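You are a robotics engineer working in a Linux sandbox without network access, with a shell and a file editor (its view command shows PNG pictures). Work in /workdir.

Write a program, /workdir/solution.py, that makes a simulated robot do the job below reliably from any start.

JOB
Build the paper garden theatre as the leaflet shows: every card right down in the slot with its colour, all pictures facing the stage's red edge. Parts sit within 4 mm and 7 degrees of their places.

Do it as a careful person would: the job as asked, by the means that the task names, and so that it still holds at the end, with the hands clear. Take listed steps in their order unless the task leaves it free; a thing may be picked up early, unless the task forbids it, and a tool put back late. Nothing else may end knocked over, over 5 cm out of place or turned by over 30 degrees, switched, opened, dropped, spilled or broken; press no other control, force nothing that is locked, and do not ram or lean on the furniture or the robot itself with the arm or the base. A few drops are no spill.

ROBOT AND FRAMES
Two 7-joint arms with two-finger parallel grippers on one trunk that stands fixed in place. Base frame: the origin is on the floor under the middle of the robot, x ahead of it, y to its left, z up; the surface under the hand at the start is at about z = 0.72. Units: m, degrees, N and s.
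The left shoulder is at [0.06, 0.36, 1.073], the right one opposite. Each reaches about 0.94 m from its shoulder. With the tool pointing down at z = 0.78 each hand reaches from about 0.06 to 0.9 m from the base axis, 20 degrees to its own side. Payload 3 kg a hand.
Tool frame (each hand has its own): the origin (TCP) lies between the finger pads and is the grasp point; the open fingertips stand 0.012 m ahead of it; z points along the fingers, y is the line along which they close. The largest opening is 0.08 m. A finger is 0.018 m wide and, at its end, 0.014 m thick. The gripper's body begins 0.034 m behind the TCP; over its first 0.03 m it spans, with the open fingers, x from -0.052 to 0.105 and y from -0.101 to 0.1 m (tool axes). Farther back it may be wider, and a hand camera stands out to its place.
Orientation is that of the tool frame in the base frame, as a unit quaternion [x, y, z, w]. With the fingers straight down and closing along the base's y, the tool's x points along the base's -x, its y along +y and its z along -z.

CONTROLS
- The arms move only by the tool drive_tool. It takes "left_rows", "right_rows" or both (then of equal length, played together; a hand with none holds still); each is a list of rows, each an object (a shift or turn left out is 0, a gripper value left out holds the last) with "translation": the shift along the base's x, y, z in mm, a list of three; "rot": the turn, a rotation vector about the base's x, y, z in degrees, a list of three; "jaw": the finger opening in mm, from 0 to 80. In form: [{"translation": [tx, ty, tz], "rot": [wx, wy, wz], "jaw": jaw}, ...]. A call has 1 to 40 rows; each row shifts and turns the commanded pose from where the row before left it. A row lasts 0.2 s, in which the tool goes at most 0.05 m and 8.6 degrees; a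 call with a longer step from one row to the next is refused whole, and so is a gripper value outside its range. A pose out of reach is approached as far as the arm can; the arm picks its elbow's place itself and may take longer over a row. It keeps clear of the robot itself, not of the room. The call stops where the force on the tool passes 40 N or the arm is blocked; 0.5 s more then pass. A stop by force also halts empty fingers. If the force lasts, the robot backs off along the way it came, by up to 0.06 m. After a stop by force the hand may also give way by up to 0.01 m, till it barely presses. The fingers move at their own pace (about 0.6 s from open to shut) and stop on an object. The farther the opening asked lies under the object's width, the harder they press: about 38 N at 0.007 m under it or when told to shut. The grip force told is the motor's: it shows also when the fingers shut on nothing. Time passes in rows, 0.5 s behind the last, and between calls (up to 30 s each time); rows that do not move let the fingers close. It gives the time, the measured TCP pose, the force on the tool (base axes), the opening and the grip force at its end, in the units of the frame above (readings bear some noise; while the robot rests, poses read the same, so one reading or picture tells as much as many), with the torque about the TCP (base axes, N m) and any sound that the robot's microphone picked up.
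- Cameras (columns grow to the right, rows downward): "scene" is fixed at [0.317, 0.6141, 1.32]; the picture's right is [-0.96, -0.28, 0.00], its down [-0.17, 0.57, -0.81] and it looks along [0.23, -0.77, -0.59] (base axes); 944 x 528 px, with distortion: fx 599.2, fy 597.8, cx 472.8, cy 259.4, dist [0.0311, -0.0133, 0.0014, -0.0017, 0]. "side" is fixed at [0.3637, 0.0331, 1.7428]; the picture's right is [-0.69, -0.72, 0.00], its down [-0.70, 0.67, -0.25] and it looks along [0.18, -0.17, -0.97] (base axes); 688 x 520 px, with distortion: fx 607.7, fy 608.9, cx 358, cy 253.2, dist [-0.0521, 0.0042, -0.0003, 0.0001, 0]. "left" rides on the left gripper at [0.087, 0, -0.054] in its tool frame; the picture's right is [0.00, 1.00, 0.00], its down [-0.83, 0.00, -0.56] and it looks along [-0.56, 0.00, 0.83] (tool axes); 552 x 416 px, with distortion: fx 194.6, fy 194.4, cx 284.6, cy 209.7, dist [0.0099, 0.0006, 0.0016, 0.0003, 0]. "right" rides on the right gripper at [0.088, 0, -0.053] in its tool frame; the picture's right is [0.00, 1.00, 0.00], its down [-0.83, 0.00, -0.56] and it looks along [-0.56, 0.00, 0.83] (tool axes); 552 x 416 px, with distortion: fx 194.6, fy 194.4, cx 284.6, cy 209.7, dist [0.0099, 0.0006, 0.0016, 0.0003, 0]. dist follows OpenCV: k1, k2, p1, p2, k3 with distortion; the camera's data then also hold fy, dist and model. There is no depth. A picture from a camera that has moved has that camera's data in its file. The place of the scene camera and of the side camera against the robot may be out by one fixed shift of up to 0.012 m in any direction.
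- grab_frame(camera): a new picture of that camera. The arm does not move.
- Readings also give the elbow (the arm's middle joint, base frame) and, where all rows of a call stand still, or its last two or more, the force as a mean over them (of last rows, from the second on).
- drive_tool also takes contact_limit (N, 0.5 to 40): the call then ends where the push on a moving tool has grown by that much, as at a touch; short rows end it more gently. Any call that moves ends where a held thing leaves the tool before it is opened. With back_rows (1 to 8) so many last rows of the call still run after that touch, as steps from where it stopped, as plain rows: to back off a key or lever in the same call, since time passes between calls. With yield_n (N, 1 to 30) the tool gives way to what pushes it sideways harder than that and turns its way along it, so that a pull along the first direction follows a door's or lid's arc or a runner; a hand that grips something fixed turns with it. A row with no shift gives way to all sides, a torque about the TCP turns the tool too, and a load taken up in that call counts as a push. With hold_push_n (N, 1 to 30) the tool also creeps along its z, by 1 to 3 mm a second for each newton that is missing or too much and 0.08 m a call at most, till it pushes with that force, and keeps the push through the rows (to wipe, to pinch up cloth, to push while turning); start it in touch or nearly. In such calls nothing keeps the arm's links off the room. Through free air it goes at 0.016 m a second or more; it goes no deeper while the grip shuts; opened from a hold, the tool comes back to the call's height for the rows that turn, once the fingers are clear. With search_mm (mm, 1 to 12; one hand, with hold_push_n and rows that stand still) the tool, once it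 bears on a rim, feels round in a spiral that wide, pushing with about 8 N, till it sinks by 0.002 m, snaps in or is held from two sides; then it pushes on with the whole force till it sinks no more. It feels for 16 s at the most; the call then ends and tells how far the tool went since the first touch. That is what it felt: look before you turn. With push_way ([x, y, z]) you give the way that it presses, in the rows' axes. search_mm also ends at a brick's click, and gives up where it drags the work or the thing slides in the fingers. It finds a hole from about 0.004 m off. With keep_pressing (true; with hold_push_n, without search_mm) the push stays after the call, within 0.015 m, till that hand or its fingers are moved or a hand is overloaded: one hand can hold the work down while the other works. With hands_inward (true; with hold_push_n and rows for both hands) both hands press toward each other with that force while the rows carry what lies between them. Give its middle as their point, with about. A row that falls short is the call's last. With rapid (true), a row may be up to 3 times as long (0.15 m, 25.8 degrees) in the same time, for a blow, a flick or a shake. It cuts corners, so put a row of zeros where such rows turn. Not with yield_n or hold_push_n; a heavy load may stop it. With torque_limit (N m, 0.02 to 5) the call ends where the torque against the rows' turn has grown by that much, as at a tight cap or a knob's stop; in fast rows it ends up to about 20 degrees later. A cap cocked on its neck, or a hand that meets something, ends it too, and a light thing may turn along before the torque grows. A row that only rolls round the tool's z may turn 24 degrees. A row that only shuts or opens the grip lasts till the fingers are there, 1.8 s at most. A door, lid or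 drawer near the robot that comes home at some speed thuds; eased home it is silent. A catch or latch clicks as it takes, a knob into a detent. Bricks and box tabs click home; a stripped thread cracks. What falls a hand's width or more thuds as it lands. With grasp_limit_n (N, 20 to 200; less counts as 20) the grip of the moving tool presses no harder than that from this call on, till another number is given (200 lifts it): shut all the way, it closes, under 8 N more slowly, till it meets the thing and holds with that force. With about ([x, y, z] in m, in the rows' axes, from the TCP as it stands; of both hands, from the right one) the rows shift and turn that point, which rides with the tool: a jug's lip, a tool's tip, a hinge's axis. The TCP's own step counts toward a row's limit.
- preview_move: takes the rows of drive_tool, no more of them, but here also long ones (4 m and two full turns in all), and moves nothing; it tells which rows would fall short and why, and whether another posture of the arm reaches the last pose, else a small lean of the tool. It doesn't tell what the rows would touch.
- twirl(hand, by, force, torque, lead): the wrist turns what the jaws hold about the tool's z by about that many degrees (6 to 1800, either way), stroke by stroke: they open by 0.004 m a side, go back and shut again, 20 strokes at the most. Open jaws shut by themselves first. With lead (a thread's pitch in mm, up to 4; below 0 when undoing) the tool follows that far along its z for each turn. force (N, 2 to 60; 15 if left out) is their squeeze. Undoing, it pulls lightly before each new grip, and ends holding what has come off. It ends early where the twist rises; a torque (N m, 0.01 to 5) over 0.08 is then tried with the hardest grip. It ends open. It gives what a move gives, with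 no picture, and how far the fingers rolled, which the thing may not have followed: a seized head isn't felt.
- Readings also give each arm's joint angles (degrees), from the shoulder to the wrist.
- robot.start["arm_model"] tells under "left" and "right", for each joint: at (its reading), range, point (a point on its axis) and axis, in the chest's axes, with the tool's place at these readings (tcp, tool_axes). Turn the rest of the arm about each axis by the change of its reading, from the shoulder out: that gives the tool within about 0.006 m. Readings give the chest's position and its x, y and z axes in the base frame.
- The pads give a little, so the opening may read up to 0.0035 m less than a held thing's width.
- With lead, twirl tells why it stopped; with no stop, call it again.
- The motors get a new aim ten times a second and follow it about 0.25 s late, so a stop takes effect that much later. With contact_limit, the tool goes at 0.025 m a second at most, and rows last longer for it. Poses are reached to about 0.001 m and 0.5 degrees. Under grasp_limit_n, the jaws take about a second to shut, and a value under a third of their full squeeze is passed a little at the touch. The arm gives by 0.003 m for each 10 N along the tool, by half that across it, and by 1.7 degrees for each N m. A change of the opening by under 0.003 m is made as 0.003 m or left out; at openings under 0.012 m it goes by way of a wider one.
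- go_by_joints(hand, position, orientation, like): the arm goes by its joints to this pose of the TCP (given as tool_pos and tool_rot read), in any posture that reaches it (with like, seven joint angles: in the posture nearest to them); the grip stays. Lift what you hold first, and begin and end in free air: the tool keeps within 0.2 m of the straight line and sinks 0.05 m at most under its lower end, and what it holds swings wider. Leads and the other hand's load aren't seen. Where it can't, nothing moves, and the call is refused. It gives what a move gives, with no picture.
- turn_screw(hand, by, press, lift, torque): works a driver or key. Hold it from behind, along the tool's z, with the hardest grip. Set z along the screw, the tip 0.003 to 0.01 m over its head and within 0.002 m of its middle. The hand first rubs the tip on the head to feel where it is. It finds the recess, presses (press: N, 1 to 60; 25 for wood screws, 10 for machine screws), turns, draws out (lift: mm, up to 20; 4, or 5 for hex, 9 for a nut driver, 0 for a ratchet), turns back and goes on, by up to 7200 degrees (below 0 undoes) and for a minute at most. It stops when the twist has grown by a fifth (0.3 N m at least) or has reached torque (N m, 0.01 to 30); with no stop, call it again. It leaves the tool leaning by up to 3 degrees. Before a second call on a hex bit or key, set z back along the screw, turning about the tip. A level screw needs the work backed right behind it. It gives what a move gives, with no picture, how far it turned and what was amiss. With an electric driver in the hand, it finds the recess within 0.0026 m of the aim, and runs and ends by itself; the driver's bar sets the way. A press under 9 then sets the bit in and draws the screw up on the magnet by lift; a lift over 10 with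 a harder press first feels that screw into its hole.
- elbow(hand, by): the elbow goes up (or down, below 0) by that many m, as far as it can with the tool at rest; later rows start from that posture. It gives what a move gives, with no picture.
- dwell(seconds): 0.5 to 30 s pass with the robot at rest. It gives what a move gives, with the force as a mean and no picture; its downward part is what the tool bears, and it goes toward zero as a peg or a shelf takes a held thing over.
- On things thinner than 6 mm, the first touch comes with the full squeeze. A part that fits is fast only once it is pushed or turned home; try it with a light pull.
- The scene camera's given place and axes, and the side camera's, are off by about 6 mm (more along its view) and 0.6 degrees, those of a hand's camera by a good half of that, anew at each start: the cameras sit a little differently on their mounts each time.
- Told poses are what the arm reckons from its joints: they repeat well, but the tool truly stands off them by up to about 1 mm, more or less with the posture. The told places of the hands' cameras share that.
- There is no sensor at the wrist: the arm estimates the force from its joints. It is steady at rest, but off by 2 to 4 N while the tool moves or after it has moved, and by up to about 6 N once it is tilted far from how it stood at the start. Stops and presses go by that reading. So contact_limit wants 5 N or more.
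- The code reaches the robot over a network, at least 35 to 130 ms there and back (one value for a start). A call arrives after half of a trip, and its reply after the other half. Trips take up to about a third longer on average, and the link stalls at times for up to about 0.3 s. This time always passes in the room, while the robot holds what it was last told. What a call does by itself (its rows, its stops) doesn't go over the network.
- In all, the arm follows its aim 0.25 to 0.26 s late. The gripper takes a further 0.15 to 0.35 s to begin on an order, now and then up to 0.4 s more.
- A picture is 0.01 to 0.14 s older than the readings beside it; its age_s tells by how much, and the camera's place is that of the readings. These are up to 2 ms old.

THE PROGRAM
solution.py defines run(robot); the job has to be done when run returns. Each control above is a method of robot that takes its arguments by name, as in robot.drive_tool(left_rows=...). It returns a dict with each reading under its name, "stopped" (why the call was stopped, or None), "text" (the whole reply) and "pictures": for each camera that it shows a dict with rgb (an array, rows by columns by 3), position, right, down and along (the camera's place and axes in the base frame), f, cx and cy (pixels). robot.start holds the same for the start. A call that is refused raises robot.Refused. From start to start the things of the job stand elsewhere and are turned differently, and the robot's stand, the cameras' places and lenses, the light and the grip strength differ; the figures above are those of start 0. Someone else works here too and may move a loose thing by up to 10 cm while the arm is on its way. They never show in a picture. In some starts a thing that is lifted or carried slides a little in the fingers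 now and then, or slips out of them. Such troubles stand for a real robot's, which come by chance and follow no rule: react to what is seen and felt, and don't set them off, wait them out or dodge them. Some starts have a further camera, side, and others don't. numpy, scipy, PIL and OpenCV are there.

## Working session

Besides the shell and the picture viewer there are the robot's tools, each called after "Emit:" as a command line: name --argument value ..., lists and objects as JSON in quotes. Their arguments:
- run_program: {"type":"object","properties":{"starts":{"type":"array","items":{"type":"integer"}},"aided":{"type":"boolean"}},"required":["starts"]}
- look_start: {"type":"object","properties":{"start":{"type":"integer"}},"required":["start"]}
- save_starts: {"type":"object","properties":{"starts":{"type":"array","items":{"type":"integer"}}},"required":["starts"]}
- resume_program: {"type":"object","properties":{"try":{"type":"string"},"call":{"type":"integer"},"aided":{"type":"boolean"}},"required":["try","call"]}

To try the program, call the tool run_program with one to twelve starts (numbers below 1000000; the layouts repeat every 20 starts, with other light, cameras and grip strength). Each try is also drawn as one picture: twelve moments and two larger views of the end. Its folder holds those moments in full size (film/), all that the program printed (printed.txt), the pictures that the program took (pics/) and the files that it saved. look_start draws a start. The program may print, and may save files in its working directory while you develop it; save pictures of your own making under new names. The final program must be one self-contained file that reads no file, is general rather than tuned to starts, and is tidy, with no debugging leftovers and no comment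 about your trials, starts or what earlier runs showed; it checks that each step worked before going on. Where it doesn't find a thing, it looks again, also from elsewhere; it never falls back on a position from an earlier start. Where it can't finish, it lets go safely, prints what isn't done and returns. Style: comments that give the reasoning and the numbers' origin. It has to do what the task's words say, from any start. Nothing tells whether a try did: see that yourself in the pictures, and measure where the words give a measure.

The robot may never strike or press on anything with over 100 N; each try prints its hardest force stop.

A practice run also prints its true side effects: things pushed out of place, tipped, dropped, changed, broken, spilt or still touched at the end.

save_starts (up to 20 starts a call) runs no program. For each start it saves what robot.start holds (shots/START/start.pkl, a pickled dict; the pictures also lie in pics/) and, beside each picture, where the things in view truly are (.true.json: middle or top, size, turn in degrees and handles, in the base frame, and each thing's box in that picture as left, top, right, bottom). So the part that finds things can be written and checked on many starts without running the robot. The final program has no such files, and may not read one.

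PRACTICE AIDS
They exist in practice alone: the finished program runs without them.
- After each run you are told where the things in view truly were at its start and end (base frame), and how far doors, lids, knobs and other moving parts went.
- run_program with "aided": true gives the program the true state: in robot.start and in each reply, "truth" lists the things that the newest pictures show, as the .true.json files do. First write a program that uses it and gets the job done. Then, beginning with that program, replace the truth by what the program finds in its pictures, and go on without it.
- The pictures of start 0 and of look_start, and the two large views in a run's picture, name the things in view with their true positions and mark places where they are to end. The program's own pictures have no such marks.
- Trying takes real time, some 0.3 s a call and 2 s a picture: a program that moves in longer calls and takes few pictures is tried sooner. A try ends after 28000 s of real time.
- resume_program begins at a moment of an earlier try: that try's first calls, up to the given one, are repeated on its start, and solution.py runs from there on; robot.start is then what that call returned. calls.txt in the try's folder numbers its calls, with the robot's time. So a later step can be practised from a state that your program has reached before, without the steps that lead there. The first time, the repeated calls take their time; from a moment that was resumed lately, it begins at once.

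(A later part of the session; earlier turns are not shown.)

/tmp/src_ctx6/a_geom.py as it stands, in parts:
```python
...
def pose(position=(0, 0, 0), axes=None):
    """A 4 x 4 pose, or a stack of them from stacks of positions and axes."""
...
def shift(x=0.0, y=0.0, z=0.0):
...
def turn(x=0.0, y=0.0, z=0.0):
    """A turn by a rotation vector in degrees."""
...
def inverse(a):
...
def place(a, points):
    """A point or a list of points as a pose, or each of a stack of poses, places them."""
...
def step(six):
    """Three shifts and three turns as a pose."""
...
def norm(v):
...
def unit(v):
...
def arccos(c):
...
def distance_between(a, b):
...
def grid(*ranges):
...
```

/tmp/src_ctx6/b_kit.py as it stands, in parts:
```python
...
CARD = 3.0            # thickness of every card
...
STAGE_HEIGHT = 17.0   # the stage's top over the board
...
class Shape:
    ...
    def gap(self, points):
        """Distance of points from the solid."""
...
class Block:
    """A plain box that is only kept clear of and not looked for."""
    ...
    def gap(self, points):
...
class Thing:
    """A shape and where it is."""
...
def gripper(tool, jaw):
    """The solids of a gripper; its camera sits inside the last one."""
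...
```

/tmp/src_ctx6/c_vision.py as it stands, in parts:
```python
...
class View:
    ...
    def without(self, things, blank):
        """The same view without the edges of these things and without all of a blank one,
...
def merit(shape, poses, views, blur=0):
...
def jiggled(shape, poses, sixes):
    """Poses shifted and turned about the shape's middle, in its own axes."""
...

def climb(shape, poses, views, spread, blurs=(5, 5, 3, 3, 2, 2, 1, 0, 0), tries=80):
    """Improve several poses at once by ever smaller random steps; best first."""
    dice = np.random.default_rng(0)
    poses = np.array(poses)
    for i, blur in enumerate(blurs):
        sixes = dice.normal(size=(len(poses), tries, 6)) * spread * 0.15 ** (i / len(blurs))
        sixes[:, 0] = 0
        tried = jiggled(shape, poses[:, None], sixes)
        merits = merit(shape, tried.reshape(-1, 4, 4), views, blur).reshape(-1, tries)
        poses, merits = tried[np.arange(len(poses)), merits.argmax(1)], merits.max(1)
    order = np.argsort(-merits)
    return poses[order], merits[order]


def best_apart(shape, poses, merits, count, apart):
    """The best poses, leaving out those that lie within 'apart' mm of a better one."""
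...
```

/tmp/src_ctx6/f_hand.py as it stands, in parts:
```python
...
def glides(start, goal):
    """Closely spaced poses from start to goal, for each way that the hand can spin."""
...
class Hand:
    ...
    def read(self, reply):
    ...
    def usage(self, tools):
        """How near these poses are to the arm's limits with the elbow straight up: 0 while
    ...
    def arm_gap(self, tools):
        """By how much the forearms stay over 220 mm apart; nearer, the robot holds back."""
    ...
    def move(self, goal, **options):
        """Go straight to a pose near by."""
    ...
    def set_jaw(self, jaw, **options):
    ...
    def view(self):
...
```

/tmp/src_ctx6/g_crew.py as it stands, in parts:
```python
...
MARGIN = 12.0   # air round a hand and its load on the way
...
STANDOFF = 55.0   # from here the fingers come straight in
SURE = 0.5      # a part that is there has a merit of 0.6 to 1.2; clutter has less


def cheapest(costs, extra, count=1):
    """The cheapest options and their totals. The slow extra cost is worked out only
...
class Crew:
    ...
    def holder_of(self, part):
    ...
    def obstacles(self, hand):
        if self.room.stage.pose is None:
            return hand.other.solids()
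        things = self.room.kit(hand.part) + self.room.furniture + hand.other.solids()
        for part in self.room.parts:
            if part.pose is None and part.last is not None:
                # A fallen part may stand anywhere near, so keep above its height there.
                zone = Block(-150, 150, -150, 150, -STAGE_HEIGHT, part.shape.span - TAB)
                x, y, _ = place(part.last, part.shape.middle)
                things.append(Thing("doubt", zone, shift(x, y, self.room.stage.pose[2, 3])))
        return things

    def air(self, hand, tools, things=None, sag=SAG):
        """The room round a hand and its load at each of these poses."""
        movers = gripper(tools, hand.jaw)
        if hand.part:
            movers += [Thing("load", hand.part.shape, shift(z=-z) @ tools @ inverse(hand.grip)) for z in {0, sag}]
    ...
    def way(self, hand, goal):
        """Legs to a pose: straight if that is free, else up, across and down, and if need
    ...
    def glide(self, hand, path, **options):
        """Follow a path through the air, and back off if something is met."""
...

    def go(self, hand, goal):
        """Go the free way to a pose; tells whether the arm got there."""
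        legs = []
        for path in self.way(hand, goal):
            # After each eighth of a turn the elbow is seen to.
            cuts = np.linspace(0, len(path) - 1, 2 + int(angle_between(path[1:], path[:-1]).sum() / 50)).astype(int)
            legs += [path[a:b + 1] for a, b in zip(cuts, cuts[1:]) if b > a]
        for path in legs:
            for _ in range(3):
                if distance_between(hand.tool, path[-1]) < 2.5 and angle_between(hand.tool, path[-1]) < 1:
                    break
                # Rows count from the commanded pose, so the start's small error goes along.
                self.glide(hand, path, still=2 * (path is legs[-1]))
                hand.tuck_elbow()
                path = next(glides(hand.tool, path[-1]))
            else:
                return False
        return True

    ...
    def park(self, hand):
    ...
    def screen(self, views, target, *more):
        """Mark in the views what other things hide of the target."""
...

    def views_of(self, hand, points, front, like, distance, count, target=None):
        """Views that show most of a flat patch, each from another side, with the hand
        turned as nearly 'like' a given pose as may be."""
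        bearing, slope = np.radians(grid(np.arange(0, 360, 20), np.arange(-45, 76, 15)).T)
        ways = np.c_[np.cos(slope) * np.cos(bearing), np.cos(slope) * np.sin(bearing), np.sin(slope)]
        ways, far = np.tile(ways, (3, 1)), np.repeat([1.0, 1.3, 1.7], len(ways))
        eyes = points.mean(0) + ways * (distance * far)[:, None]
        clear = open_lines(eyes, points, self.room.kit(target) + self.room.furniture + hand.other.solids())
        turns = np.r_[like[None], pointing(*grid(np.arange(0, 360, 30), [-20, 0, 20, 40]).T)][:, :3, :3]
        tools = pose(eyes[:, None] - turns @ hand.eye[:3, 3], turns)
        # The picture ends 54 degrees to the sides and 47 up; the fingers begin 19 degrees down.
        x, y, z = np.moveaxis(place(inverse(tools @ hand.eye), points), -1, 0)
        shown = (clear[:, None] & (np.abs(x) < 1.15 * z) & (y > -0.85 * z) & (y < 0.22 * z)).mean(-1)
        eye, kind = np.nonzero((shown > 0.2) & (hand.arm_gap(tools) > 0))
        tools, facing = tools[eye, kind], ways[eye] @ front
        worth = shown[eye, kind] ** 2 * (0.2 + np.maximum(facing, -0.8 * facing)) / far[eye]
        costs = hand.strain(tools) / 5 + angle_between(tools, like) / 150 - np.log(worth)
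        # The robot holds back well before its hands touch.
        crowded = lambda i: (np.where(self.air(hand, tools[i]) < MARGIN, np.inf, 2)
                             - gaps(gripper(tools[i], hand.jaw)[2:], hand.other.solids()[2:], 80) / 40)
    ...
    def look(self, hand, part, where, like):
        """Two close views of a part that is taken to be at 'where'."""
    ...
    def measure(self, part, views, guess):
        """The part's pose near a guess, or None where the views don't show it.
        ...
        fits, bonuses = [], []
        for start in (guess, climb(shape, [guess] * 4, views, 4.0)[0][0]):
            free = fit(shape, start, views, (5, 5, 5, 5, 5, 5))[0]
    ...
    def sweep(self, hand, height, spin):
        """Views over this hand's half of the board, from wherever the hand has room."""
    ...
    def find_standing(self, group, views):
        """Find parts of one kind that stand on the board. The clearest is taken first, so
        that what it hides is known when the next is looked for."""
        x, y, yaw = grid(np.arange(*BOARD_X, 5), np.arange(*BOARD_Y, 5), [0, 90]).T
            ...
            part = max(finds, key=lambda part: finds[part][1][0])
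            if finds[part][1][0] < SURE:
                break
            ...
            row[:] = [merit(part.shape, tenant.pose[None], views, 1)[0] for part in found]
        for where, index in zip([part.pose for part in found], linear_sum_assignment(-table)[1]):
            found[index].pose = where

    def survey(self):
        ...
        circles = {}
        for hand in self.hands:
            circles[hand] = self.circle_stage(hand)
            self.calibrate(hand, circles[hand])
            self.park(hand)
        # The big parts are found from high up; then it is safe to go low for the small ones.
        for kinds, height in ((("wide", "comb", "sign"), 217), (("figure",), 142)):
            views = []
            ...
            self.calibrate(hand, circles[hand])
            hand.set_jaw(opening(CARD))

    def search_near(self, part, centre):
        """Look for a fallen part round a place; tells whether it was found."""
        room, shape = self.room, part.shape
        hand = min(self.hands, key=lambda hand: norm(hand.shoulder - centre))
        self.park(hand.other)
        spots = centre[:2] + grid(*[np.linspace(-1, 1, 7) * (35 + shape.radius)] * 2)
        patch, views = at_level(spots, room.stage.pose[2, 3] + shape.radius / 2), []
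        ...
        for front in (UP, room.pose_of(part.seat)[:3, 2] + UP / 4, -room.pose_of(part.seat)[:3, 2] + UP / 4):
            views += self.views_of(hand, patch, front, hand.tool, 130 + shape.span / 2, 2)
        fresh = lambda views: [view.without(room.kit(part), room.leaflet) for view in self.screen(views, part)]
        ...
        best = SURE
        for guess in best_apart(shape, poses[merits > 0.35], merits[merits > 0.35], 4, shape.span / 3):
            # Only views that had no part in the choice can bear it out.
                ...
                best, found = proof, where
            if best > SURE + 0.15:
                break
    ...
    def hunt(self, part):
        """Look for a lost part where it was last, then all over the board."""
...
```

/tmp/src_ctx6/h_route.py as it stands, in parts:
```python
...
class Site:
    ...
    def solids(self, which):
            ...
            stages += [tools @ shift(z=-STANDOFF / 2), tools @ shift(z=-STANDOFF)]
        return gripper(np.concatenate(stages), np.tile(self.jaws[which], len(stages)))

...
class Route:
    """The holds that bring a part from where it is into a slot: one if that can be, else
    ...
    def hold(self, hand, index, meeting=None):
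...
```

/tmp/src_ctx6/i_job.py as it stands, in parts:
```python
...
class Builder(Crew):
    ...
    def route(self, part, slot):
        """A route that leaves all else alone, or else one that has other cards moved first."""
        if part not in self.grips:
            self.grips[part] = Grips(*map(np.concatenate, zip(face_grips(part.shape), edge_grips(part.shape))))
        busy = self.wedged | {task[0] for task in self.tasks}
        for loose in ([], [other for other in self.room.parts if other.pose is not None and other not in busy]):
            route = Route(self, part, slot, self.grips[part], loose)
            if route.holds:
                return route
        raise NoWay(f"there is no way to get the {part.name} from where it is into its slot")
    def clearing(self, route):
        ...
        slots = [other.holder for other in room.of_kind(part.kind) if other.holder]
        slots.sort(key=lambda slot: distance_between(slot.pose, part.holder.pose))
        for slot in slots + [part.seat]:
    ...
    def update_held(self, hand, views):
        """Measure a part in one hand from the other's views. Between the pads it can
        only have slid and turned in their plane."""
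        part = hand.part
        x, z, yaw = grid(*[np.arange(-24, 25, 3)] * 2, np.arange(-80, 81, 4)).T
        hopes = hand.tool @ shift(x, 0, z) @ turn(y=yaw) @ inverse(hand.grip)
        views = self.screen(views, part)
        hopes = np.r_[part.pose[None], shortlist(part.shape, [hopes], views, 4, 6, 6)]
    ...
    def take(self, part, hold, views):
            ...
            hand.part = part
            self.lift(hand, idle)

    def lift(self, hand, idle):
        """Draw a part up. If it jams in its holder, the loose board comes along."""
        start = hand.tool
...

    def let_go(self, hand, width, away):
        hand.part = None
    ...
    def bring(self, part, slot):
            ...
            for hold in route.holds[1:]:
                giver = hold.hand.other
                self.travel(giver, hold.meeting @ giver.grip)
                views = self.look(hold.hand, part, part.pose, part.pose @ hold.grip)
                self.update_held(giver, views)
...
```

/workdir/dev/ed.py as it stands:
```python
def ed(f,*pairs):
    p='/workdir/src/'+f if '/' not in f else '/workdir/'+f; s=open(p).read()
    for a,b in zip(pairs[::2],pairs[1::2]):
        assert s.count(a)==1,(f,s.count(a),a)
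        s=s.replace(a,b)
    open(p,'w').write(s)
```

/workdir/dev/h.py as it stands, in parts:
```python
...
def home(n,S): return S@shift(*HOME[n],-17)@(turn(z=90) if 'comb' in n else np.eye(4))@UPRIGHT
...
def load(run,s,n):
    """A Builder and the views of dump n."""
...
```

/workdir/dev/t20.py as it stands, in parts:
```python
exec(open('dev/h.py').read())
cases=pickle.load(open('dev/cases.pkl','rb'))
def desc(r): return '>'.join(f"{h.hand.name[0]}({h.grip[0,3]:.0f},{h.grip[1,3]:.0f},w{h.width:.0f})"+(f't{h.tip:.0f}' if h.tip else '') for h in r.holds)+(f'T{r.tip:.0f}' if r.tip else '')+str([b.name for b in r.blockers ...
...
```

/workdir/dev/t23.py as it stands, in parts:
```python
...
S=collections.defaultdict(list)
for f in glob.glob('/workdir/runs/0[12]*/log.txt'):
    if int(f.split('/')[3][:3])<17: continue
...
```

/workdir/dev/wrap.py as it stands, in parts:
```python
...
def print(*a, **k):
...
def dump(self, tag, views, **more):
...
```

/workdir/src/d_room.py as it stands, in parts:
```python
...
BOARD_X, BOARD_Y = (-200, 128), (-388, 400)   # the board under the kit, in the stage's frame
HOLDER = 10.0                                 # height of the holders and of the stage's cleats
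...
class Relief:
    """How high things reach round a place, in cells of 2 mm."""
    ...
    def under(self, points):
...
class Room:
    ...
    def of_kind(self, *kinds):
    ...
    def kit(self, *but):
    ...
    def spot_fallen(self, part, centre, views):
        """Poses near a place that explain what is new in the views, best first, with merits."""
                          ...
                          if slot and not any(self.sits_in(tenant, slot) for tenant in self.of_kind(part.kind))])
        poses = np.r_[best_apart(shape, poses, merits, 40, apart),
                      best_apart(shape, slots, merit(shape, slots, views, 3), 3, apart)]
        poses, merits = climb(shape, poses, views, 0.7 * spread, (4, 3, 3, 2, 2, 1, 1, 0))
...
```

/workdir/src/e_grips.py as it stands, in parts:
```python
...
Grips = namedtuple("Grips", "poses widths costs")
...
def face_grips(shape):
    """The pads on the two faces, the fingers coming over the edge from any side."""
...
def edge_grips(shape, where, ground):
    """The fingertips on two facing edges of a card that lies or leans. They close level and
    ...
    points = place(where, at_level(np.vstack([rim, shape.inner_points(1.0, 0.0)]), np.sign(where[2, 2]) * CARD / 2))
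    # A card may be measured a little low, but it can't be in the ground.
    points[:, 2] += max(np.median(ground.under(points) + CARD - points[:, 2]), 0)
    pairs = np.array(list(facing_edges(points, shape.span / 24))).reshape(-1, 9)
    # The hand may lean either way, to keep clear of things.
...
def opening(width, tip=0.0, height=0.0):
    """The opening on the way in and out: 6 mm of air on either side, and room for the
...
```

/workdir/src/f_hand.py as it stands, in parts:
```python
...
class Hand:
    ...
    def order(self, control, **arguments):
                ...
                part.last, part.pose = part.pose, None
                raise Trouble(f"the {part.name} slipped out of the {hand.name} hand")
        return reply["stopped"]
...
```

```bash
cd /workdir && python3 -c "import scipy;print(scipy.__version__)" && cat > /tmp/e.py <<'E'
exec(open('/workdir/dev/ed.py').read())
ed('d_room.py','''        if thing.shape.gap(place(inverse(thing.pose), place(mover.pose, mover.shape.middle))).min() \\
                > mover.shape.radius + enough:
            continue''','''        middles = place(inverse(thing.pose), place(mover.pose, mover.shape.middle))
        if np.all(thing.shape.gap(middles) > mover.shape.radius + enough):
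            continue''',
'''        poses = np.r_[best_apart(shape, poses, merits, 40, apart),
                      best_apart(shape, slots, merit(shape, slots, views, 3), 3, apart)]''',
'''        poses = np.r_[best_apart(shape, poses, merits, 40, apart), upended(shape, poses[:5]),
                      best_apart(shape, slots, merit(shape, slots, views, 3), 3, apart)]''')
ed('c_vision.py','''def climb(''','''def upended(shape, poses):
    """The same places the other way up, where an outline often fits nearly as well."""
    return jiggled(shape, poses, np.array([0, 0, 0, 0, 0, 180]))


def climb(''')
ed('h_route.py','''        return gripper(np.concatenate(stages), np.tile(self.jaws[which], len(stages)))''',
'''        # Nothing else may get between the fingers as they close.
        jaws = np.r_[self.widths[which], np.tile(self.jaws[which], len(stages))]
        return gripper(np.concatenate([tools] + stages), jaws)''')
ed('i_job.py','''        if part not in self.grips:
            self.grips[part] = Grips(*map(np.concatenate, zip(face_grips(part.shape), edge_grips(part.shape))))
''','''        if part not in self.grips:
            self.grips[part] = face_grips(part.shape)
        grips = self.grips[part]
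        if abs(part.pose[2, 2]) > 0.4 and not self.holder_of(part):
            ground = Relief(self.room.ground(), part.pose[:3, 3])
            grips = Grips(*map(np.concatenate, zip(grips, edge_grips(part.shape, part.pose, ground))))
''','Route(self, part, slot, self.grips[part], loose)','Route(self, part, slot, grips, loose)',
'''        """Measure a part in one hand from the other's views. Between the pads it can
        only have slid and turned in their plane."""
        part = hand.part
        x, z, yaw = grid(*[np.arange(-24, 25, 3)] * 2, np.arange(-80, 81, 4)).T
        hopes = hand.tool @ shift(x, 0, z) @ turn(y=yaw) @ inverse(hand.grip)
''','''        """Measure a part in one hand from the other's views. Held by its faces it can only
        have slid and turned in the pads' plane; held by its edges it may also have tilted."""
        part, spread = hand.part, (12, 0, 12, 0, 40, 0) if hand.width == CARD else (4, 1, 3, 20, 30, 8)
        hopes = hand.tool @ step(np.random.default_rng(2).normal(0, spread, (20000, 6))) @ inverse(hand.grip)
''',
'''            self.lift(hand, idle)

''','''            self.lift(hand, idle)
            self.step_aside(hand)

''',
'''    def let_go(self''','''    def step_aside(self, hand):
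        """A fallen card may reach under another one or through its window, so that it has
        to be drawn out sideways before it goes up."""
        cards = [part for part in self.room.parts if part.pose is not None and part is not hand.part]
        reach, bearing = np.r_[[(0, 0)], grid([15, 35, 60], np.radians(np.arange(0, 360, 45)))].T
        goals = shift(reach * np.cos(bearing), reach * np.sin(bearing)) @ hand.tool

        def rubbing(which):
            paths = [np.r_[np.linspace(hand.tool, goal, 20), shift(z=np.arange(0, 120, 3)) @ goal] for goal in goals[which]]
            return np.array([np.maximum(2 - self.air(hand, path, cards, 0), 0).sum() for path in paths])

        if rubbing([0])[0] > 2:
            best, _ = cheapest(reach / 20 + 2 * hand.usage(goals).max(1) ** 2, rubbing)
            self.glide(hand, next(glides(hand.tool, goals[best[0]])))

    def let_go(self''',
'''                giver = hold.hand.other
''','''                giver = hold.hand.other
                self.park(hold.hand)
''')
ed('g_crew.py','''                things.append(Thing("doubt", zone, shift(x, y, self.room.stage.pose[2, 3])))
''','''                things.append(Thing("doubt", zone, shift(x, y, self.room.stage.pose[2, 3])))
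        # One that hasn't been seen yet may stand anywhere on the board.
        unseen = [part.shape.high[1] for part in self.room.parts if part.pose is None and part.last is None]
        if unseen:
            things.append(Thing("doubt", Block(*BOARD_X, *BOARD_Y, 0, max(unseen)),
                                self.room.stage.pose @ shift(z=-STAGE_HEIGHT)))
''',
'''    def go(self, hand, goal):
        """Go the free way to a pose; tells whether the arm got there."""
        legs = []
        for path in self.way(hand, goal):
''','''    def draw_back(self, hand):
        """Get out of a tight spot, as beside the other hand, by a short straight move."""
        def room(path):
            return np.minimum(self.air(hand, path), MARGIN + hand.arm_gap(path) / 4)

        paths = [np.linspace(hand.tool, pose(70 * way) @ hand.tool, 20) for way in unit(grid(*[[0, -1, 1]] * 3))]
        now, limit = room(hand.tool[None])[0], max(1.12, hand.usage(hand.tool).max() + 0.05)
        gains = [room(path).mean() if room(path).min() > now - 1 and hand.usage(path).max() < limit else -np.inf
                 for path in paths]
        if max(gains) > now + 0.5:
            self.glide(hand, paths[np.argmax(gains)])

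    def go(self, hand, goal):
        """Go the free way to a pose; tells whether the arm got there."""
        try:
            paths = self.way(hand, goal)
        except NoWay:
            self.draw_back(hand)
            paths = self.way(hand, goal)
        legs = []
        for path in paths:
''',
'''    def views_of(self, hand, points, front, like, distance, count, target=None):
        """Views that show most of a flat patch, each from another side, with the hand
        turned as nearly 'like' a given pose as may be."""''','''    def views_of(self, hand, points, front, like, distance, count, target=None, earlier=()):
        """Views that show most of a flat patch, each from another side than the earlier
        ones, with the hand turned as nearly 'like' a given pose as may be."""''',
'''        # The robot holds back well before its hands touch.
''','''        for view in earlier:
            costs += 2 * (arccos(ways[eye] @ unit(view.pose[:3, 3] - points.mean(0))) < 30)
        # The robot holds back well before its hands touch.
''',
'''hand.tool, 130 + shape.span / 2, 2)''','''hand.tool, 130 + shape.span / 2, 2, earlier=views)''',
'''        for start in (guess, climb(shape, [guess] * 4, views, 4.0)[0][0]):''',
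'''        for start in (guess, climb(shape, [guess] * 4 + [upended(shape, guess)], views, 4.0)[0][0]):''',
'''        that what it hides is known when the next is looked for."""''','''        that what it hides is known when the next is looked for. Returns the doubtful ones."""''',
'''            if finds[part][1][0] < SURE:''','''            if finds[part][1][0] < LIKELY:''',
'''        for where, index in zip([part.pose for part in found], linear_sum_assignment(-table)[1]):
            found[index].pose = where
''','''        deal = linear_sum_assignment(-table)[1]
        for where, index in zip([part.pose for part in found], deal):
            found[index].pose = where
        return [found[index] for row, index in zip(table, deal) if row[index] < PLAIN]

    def confirm(self, parts):
        """Take a close look at parts that may not be where they seem to be."""
        guesses, views = {part: part.pose for part in parts}, []
        for part in parts:
            part.pose = None
        for part, guess in guesses.items():
            hand = self.nearest_hand(guess[:3, 3])
            with contextlib.suppress(NoWay):
                close = self.look(hand, part, guess, hand.tool)
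                part.pose, views = self.measure(part, close, guess), views + close
        return views

    def nearest_hand(self, point):
        """The hand to look at a place with, the other one being out of its way."""
        hand = min(self.hands, key=lambda hand: norm(hand.shoulder - point))
        self.park(hand.other)
        return hand
''',
'''                    for hand in self.hands:
                        views += [view for spin in spins for view in self.sweep(hand, height, spin)]
                        self.park(hand)
                    for kind in kinds:
                        self.find_standing(self.room.of_kind(kind), views)
''','''                    for hand in self.hands:
                        self.park(hand.other)
                        views += [view for spin in spins for view in self.sweep(hand, height, spin)]
                    views += self.confirm([part for kind in kinds
                                           for part in self.find_standing(self.room.of_kind(kind), views)])
''',
'''        room, shape = self.room, part.shape
        hand = min(self.hands, key=lambda hand: norm(hand.shoulder - centre))
        self.park(hand.other)
''','''        room, shape, hand = self.room, part.shape, self.nearest_hand(centre)
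''',
'''merits > 0.35], merits[merits > 0.35]''','''merits > LIKELY], merits[merits > LIKELY]''',
'''            if best > SURE + 0.15:''','''            if best > PLAIN:''',
'''SURE = 0.5      # a part that is there has a merit of 0.6 to 1.2; clutter has less
''','''# Seen from near by, a part has a merit of 0.6 to 1.2 and clutter less; from afar they overlap.
LIKELY, SURE, PLAIN = 0.35, 0.5, 0.65
''',
'''            hand.set_jaw(opening(CARD))

    def search_near''','''            hand.set_jaw(opening(CARD))
        for part in self.room.parts:
            if part.pose is None:
                self.hunt(part)

    def search_near''')
E
python3 /tmp/e.py && cat > dev/t24.py <<'E'
exec(open('dev/h.py').read())
cases=pickle.load(open('dev/cases.pkl','rb'))
for run,s,n in ((24,131,34),(24,125,152),(24,125,155),(24,129,143),(24,129,146),(24,120,116),(24,125,137)):
    B,views,p,D=load(run,s,n); cases[run,s,n]=D['out']
pickle.dump(cases,open('dev/cases2.pkl','wb')); print(list(cases))
E
python3 dev/t24.py; sed -i "s/cases.pkl/cases2.pkl/" dev/t20.py; export OMP_NUM_THREADS=1; (python3 dev/t20.py 0 > /tmp/o0 2>&1 &  python3 dev/t20.py 1 > /tmp/o1 2>&1; wait); cat /tmp/o0 /tmp/o1 | cut -c1-220
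```

```text
1.16.1
[(17, 1, 35), (17, 1, 52), (17, 14, 14), (17, 2, 11), (17, 2, 37), (17, 3, 31), (17, 3, 40), (17, 3, 56), (17, 3, 88), (17, 8, 11), (17, 8, 19), (17, 8, 32), (17, 9, 29), (17, 9, 82), (18, 100, 43), (18, 103, 53), (18, 118, 13), (24, 131, 34), (24, 125, 152), (24, 125, 155), (24, 129, 143), (24, 129, 146), (24, 120, 116), (24, 125, 137)]
17 1 35 watering can [ -68. -345.    4.] n [-1.   -0.   -0.01] r(0,34,w3)[] z[ 0.01  0.   -1.  ] t0
17 14 14 bird [ -68. -208.    9.] n [-1.   -0.   -0.01] r(0,43,w3)[] z[ 0.01 -0.   -1.  ] t0
17 2 37 watering can [ -71. -240.    0.] n [-1.    0.   -0.01] r(9,40,w3)[] z[ 0.   -0.56 -0.83] t2
17 3 40 toadstool [ -70. -138.    6.] n [-1.    0.01 -0.01] r(0,40,w3)[] z[ 0.01 -0.01 -1.  ] t0
17 3 88 left comb [-27. 332.  -8.] n [0.01 0.49 0.87] l(-26,15,w28)>r(58,22,w3)[] z[ 0.  0. -1.] t8
17 8 19 butterfly [ -59. -243.   14.] n [-1.  0.  0.] r(0,49,w3)[] z[-0.  0. -1.] t1
17 9 29 tulip [ -90. -178.  -16.] n [ 0.   -0.04  1.  ] r(-0,32,w27)>l(0,4,w3)>r(-3,55,w3)[] z[ 0.  0. -1.] t9
18 100 43 rose [-46. -84.  10.] n [-1.   -0.01  0.  ] r(-3,13,w3)>l(0,52,w3)[] z[-0.    0.22 -0.98] t9
18 118 13 bird [ -70. -228.    1.] n [-1.    0.03  0.01] r(-11,34,w3)>l(0,4,w3)>r(0,43,w3)['butterfly'] z[-0.01  0.05 -1.  ] clear butterfly to [ 15. -26. -13.] t6
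24 125 152 daisy [-140. -180.  -11.] n [-0.01 -0.4  -0.91] r(-1,32,w61)>l(-3,22,w3)>r(0,55,w3)[] z[-0.06  0.34 -0.94] t11
24 129 143 right comb [-29. 297. -10.] n [ 0.   -0.46  0.89] NONE there is no way to get the rig t2
24 120 116 purple arch [-86. 184.   2.] n [-0.32  0.02  0.95] l(62,38,w20)>r(0,109,w3)[] z[ 0.64  0.   -0.77] t8
17 1 52 gate [ -24. -114.   -0.] n [-1.   -0.   -0.01] r(-12,31,w3)>l(0,4,w3)>r(0,37,w3)[] z[ 0.01  0.   -1.  ] t14
17 2 11 bird [  -2. -122.    1.] n [-1.    0.01 -0.05] r(-5,40,w3)>l(3,7,w3)>r(0,43,w3)['tree'] z[ 0.05  0.09 -0.99] clear tree to [ -70. -208.  -17.] t13
17 3 31 daisy [ -66. -107.   12.] n [-1.    0.01  0.02] r(-6,52,w3)[] z[-0.02  0.18 -0.98] t0
17 3 56 gate [  -7. -159.    6.] n [-1.    0.   -0.01] r(7,37,w3)[] z[ 0.01  0.01 -1.  ] t0
17 8 11 bird [ -47. -170.   10.] n [-1. -0.  0.] r(3,43,w3)[] z[-0.  0. -1.] t0
17 8 32 tulip [ -78. -179.  -15.] n [-0.   -0.02 -1.  ] r(0,2,w16)>l(0,52,w3)['rose'] z[ 0.  0. -1.] clear rose to [   5. -140.  -17.] t22
17 9 82 pink arch [-14. 183.   5.] n [ 0.03 -0.14 -0.99] l(0,11,w20)>r(46,100,w3)[] z[ 0.  0. -1.] t7
18 103 53 backdrop [-105.   -9.   18.] n [-0.6  -0.04  0.8 ] NONE there is no way to get the bac t6
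24 131 34 butterfly [ -60. -228.   -8.] n [-0.6   0.3  -0.74] NONE there is no way to get the but t14
24 125 155 daisy [-139. -180.  -16.] n [-0.  0. -1.] r(1,11,w20)>l(0,58,w3)['rose'] z[-0.  0. -1.] clear rose to [   5.31 -140.31  -17.  ] t31
24 129 146 right comb [-27. 288. -18.] n [-0. -0.  1.] l(-17,16,w32)>r(45,31,w3)[] z[ 0.  0. -1.] t13
24 125 137 tulip [ -78. -131.   12.] n [-0.91  0.18  0.37] r(-3,55,w3)['toadstool'] z[-0.37  0.02 -0.93] clear toadstool to [-144.74 -207.2   -17.  ] t11
```

```bash
cd /workdir && cat > /tmp/e.py <<'E'
exec(open('/workdir/dev/ed.py').read())
ed('e_grips.py','''    # A card may be measured a little low, but it can't be in the ground.
    points[:, 2] += max(np.median(ground.under(points) + CARD - points[:, 2]), 0)
''','''    # A card may be measured a few mm low, but it can't be in the ground.
    sunk = ground.under(points) + CARD * abs(where[2, 2]) - points[:, 2]
    points[:, 2] += sunk[sunk < 4].max(initial=0)
''')
E
python3 /tmp/e.py; cat > dev/t25.py <<'E'
exec(open('dev/h.py').read())
from collections import defaultdict
# survey replay
for run,s,n in eval(sys.argv[1]):
    B,views,_,D=load(run,s,n); S=B.room.stage.pose; g=B.room.of_kind('figure')
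    for p in g: p.pose=None
    t=time.time(); d=B.find_standing(g,views)
    holders = Thing("holders", Block(*BOARD_X, *BOARD_Y, 0, HOLDER + 2), S @ shift(z=-STAGE_HEIGHT))
    print(run,s,n,len(views),'doubt',[p.name for p in d],[(p.name[:4],None if p.pose is None else (round(distance_between(p.pose,home(p.name,S))),round(float(merit(p.shape,p.pose[None],B.screen(views,p,holders),1)[0]),2))) for p in g],f't{time.time()-t:.0f}',flush=True)
E
export OMP_NUM_THREADS=1; (python3 dev/t25.py "[(24,131,6),(24,131,7),(24,129,6)]" > /tmp/o0 2>&1 &  python3 dev/t25.py "[(19,103,6),(24,125,6),(24,120,6)]" > /tmp/o1 2>&1; wait); cat /tmp/o0 /tmp/o1 | cut -c1-420
```

```text
24 131 6 14 doubt ['bird', 'butterfly', 'daisy', 'rose', 'gate'] [('bird', (2, 0.64)), ('tree', (1, 0.73)), ('butt', (2, 0.64)), ('lupi', (2, 0.74)), ('tuli', (2, 0.73)), ('dais', (3, 0.44)), ('wate', (2, 0.8)), ('toad', (2, 0.75)), ('rose', (2, 0.65)), ('gate', (597, 0.59))] t51
24 131 7 30 doubt ['bird', 'butterfly', 'daisy', 'gate'] [('bird', (2, 0.6)), ('tree', (1, 0.74)), ('butt', (2, 0.63)), ('lupi', (2, 0.78)), ('tuli', (2, 0.71)), ('dais', (2, 0.43)), ('wate', (2, 0.78)), ('toad', (2, 0.74)), ('rose', (2, 0.71)), ('gate', (2, 0.64))] t112
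24 129 6 15 doubt ['daisy', 'gate'] [('bird', (1, 0.65)), ('tree', (2, 0.71)), ('butt', (1, 0.74)), ('lupi', (1, 0.8)), ('tuli', (1, 0.66)), ('dais', (1, 0.53)), ('wate', (1, 0.82)), ('toad', (1, 0.74)), ('rose', (2, 0.7)), ('gate', (1, 0.54))] t49
19 103 6 15 doubt ['daisy', 'gate'] [('bird', (1, 0.72)), ('tree', (0, 0.74)), ('butt', (2, 0.78)), ('lupi', (1, 0.72)), ('tuli', (1, 0.73)), ('dais', (2, 0.49)), ('wate', (2, 0.9)), ('toad', (2, 0.66)), ('rose', (1, 0.73)), ('gate', (2, 0.55))] t56
24 125 6 15 doubt [] [('bird', (1, 0.78)), ('tree', (1, 0.85)), ('butt', (1, 0.87)), ('lupi', (1, 0.84)), ('tuli', (1, 0.82)), ('dais', (1, 0.67)), ('wate', (1, 0.95)), ('toad', (1, 0.88)), ('rose', (1, 0.79)), ('gate', (1, 0.69))] t55
24 120 6 13 doubt ['lupin', 'daisy'] [('bird', (1, 0.71)), ('tree', (1, 0.81)), ('butt', (1, 0.76)), ('lupi', (1, 0.65)), ('tuli', (1, 0.72)), ('dais', (1, 0.55)), ('wate', (1, 0.89)), ('toad', (1, 0.83)), ('rose', (1, 0.71)), ('gate', (1, 0.65))] t45
```

```bash
cd /workdir && cat > /tmp/e.py <<'E'
exec(open('/workdir/dev/ed.py').read())
ed('g_crew.py','0.35, 0.5, 0.65','0.35, 0.5, 0.7')
ed('i_job.py','distance_between(slot.pose, part.holder.pose)','distance_between(slot.pose, (part.holder or part.seat).pose)')
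E
python3 /tmp/e.py; cat > dev/t26.py <<'E'
exec(open('dev/h.py').read())
# replay of real hunts: every spot dump whose part was in reach of the centre
import re
jobs=[]
for d in sorted(glob.glob('runs/02[3-9]_*')+glob.glob('runs/019_*')):
    prev=None
    for l in open(d+'/log.txt'):
        if 'slipped out' in l and 'PRINT' in l: prev=l
        m=re.search(r'spot (\d+) ([a-z ]+) \[',l)
        if m and prev: jobs.append((int(d[5:8]),int(d.split('start')[1]),int(m[1]),l)); prev=None
for k,(run,s,n,l) in enumerate(jobs):
    if k%2!=int(sys.argv[1]): continue
    B,views,part,D=load(run,s,n); part.last=D['last']; t=time.time()
    views=[v.without(B.room.kit(part),B.room.leaflet) for v in B.screen(views,part)]
    h,m=B.room.spot_fallen(part,D['centre'],views); sh=part.shape
    T=[t for t in D['truth'] if part.name.split()[-1] in t['name']]
    best=best_apart(sh,h,m,4,sh.span/3); ms=merit(sh,best,views)
    off=[round(min([norm(1000*np.array(t['centre'])-place(b,sh.middle)) for t in T] or [-1])) for b in best]
    print(run,s,n,part.name,'off',off,ms.round(2),'tilt',round(arccos(best[0][2,1])),l[l.find('tilt'):][:8].strip(),'was',re.search(r'\[(\d\.\d+)',l)[1],f't{time.time()-t:.0f}',flush=True)
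E
export OMP_NUM_THREADS=1; (python3 dev/t26.py 0 > /tmp/o0 2>&1 &  python3 dev/t26.py 1 > /tmp/o1 2>&1; wait); cat /tmp/o0 /tmp/o1 | cut -c1-200
```

```text
19 100 38 daisy off [2, 158, 5, 164] [0.7  0.5  0.48 0.45] tilt 86 tilt 87 was 0.69 t22
23 108 43 daisy off [2, 1, 128, 129] [0.81 0.77 0.55 0.54] tilt 89 tilt 90 was 0.81 t22
23 108 77 toadstool off [2, 6, 1, 129] [0.78 0.53 0.49 0.49] tilt 1 tilt 0 z was 0.78 t19
23 118 64 gate off [1, 143, 136, 141] [0.61 0.43 0.42 0.42] tilt 2 tilt 0 z was 0.62 t19
24 120 24 butterfly off [1, 170, 176, 8] [0.91 0.41 0.41 0.26] tilt 0 tilt 0 z was 0.91 t22
24 120 78 backdrop off [3, 27, 50, 28] [0.7  0.43 0.38 0.37] tilt 1 tilt 0 z was 0.7 t23
24 120 112 purple arch off [2, 1, 1, 2] [0.83 0.69 0.58 0.48] tilt 71 tilt 71 was 0.82 t22
24 125 44 tulip off [1, 64, 63, 63] [0.69 0.35 0.46 0.45] tilt 21 tilt 22 was 0.3 t24
24 125 177 toadstool off [1, 12, 1, 17] [0.92 0.67 0.59 0.33] tilt 123 tilt 122 was 0.47 t20
24 125 262 green arch off [5, 14, 7, 9] [0.57 0.41 0.4  0.39] tilt 10 tilt 10 was 0.46 t21
24 129 66 rose off [1, 2, 15, 24] [0.89 0.64 0.38 0.46] tilt 108 tilt 108 was 0.89 t23
24 129 92 backdrop off [2, 2, 39, 224] [0.72 0.66 0.39 0.25] tilt 1 tilt 0 z was 0.58 t22
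24 129 139 right comb off [2, 3, 43, 375] [ 1.02  1.02  0.54 -0.06] tilt 117 tilt 118 was 1.03 t19
24 129 169 sign off [-1, -1, -1, -1] [0.97 0.88 0.64 0.63] tilt 1  was 0.97 t20
24 131 71 tulip off [1, 86, 1, 96] [0.69 0.69 0.45 0.38] tilt 1 tilt 0 z was 0.68 t22
24 131 133 rose off [1, 142, 144, 147] [0.58 0.52 0.51 0.51] tilt 0 tilt 0 z was 0.59 t16
24 131 230 pink arch off [2, 72, 2, 66] [0.45 0.37 0.37 0.37] tilt 1 tilt 0 z was 0.46 t21
19 100 52 daisy off [79, 81, 77, 88] [0.4  0.37 0.37 0.34] tilt 46 tilt 0 z was 0.43 t22
23 108 59 toadstool off [2, 6, 3, 285] [0.8  0.51 0.45 0.18] tilt 52 tilt 54 was 0.8 t20
23 116 48 toadstool off [0, 139, 132, 143] [0.75 0.67 0.66 0.58] tilt 2 tilt 0 z was 0.74 t18
23 118 76 backdrop off [2, 3, 30, 2] [0.81 0.6  0.71 0.51] tilt 55 tilt 55 was 0.81 t20
24 120 35 lupin off [1, 3, 297, 274] [0.83 0.58 0.26 0.23] tilt 0 tilt 0 z was 0.83 t20
24 120 96 green arch off [2, 9, 2, 174] [0.62 0.45 0.44 0.36] tilt 1 tilt 0 z was 0.62 t24
24 125 13 bird off [46, 1, 45, 52] [0.55 0.69 0.42 0.55] tilt 92 tilt 0 z was 0.43 t22
24 125 148 daisy off [1, 33, 28, 29] [0.89 0.65 0.65 0.56] tilt 85 tilt 85 was 0.88 t25
24 125 241 gate off [1, 62, 62, 56] [0.63 0.58 0.54 0.53] tilt 2 tilt 0 z was 0.63 t23
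24 129 41 daisy off [2, 139, 139, 150] [0.53 0.56 0.54 0.53] tilt 1 tilt 0 z was 0.41 t23
24 129 80 gate off [3, 10, 97, 20] [0.76 0.58 0.55 0.27] tilt 0 tilt 0 z was 0.76 t25
24 129 107 green arch off [3, 3, 153, 17] [0.57 0.47 0.34 0.34] tilt 3 tilt 3 z was 0.57 t22
24 129 158 left comb off [48, 48, 363] [ 1.02  1.02 -0.08] tilt 1 tilt 90 was 1.02 t19
24 131 27 butterfly off [2, 4, 158, 159] [0.95 0.62 0.67 0.66] tilt 84 tilt 84 was 0.95 t21
24 131 100 toadstool off [0, 123, 124, 125] [0.82 0.69 0.68 0.65] tilt 1 tilt 0 z was 0.7 t18
24 131 209 green arch off [2, 30, 13, 16] [0.52 0.33 0.33 0.33] tilt 2 tilt 0 z was 0.52 t20
24 131 247 left comb off [374, 373, 108, 435] [ 1.04  1.01 -0.1  -0.12] tilt 2 tilt 0 z was 1.03 t18
```

```bash
cd /workdir && ls && wc -l src/* && ls dev && cat dev/mk.sh && nproc && free -g
```

```text
__pycache__
dev
pics
runs
shots
solution.py
src
start0
v
    86 src/a_geom.py
   306 src/b_kit.py
   311 src/c_vision.py
   173 src/d_room.py
    88 src/e_grips.py
   198 src/f_hand.py
   458 src/g_crew.py
   151 src/h_route.py
   334 src/i_job.py
  2105 total
M0.pkl
M7.pkl
M7b.pkl
M7c.pkl
base.py
cal0.py
cases.pkl
cases2.pkl
common.py
dig.py
drop.py
e1.py
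e2.py
e3.py
e4.py
e5.py
e6.py
ed.py
flat.pkl
h.py
hunt.py
kin.py
lib.py
m1.py
m2.py
m3.py
m4.py
m5.py
m6.py
mk.sh
q.pkl
salt.py
t1.py
t10.py
t11.py
t12.py
t13.py
t14.py
t15.py
t16.py
t17.py
t18.py
t19.py
t2.py
t20.py
t21.py
t22.py
t23.py
t24.py
t25.py
t26.py
t3.py
t4.py
t5.py
t6.py
t7.py
t8.py
t9.py
v0.py
wrap.py
#!/bin/bash
# mk.sh [extra dev files]: builds solution.py
cd /workdir; cat src/[0a-z]_*.py "$@" > solution.py; python3 -m py_compile solution.py; wc -l solution.py
2
               total        used        free      shared  buff/cache   available
Mem:               3           0           3           0           0           3
Swap:              0           0           0
```

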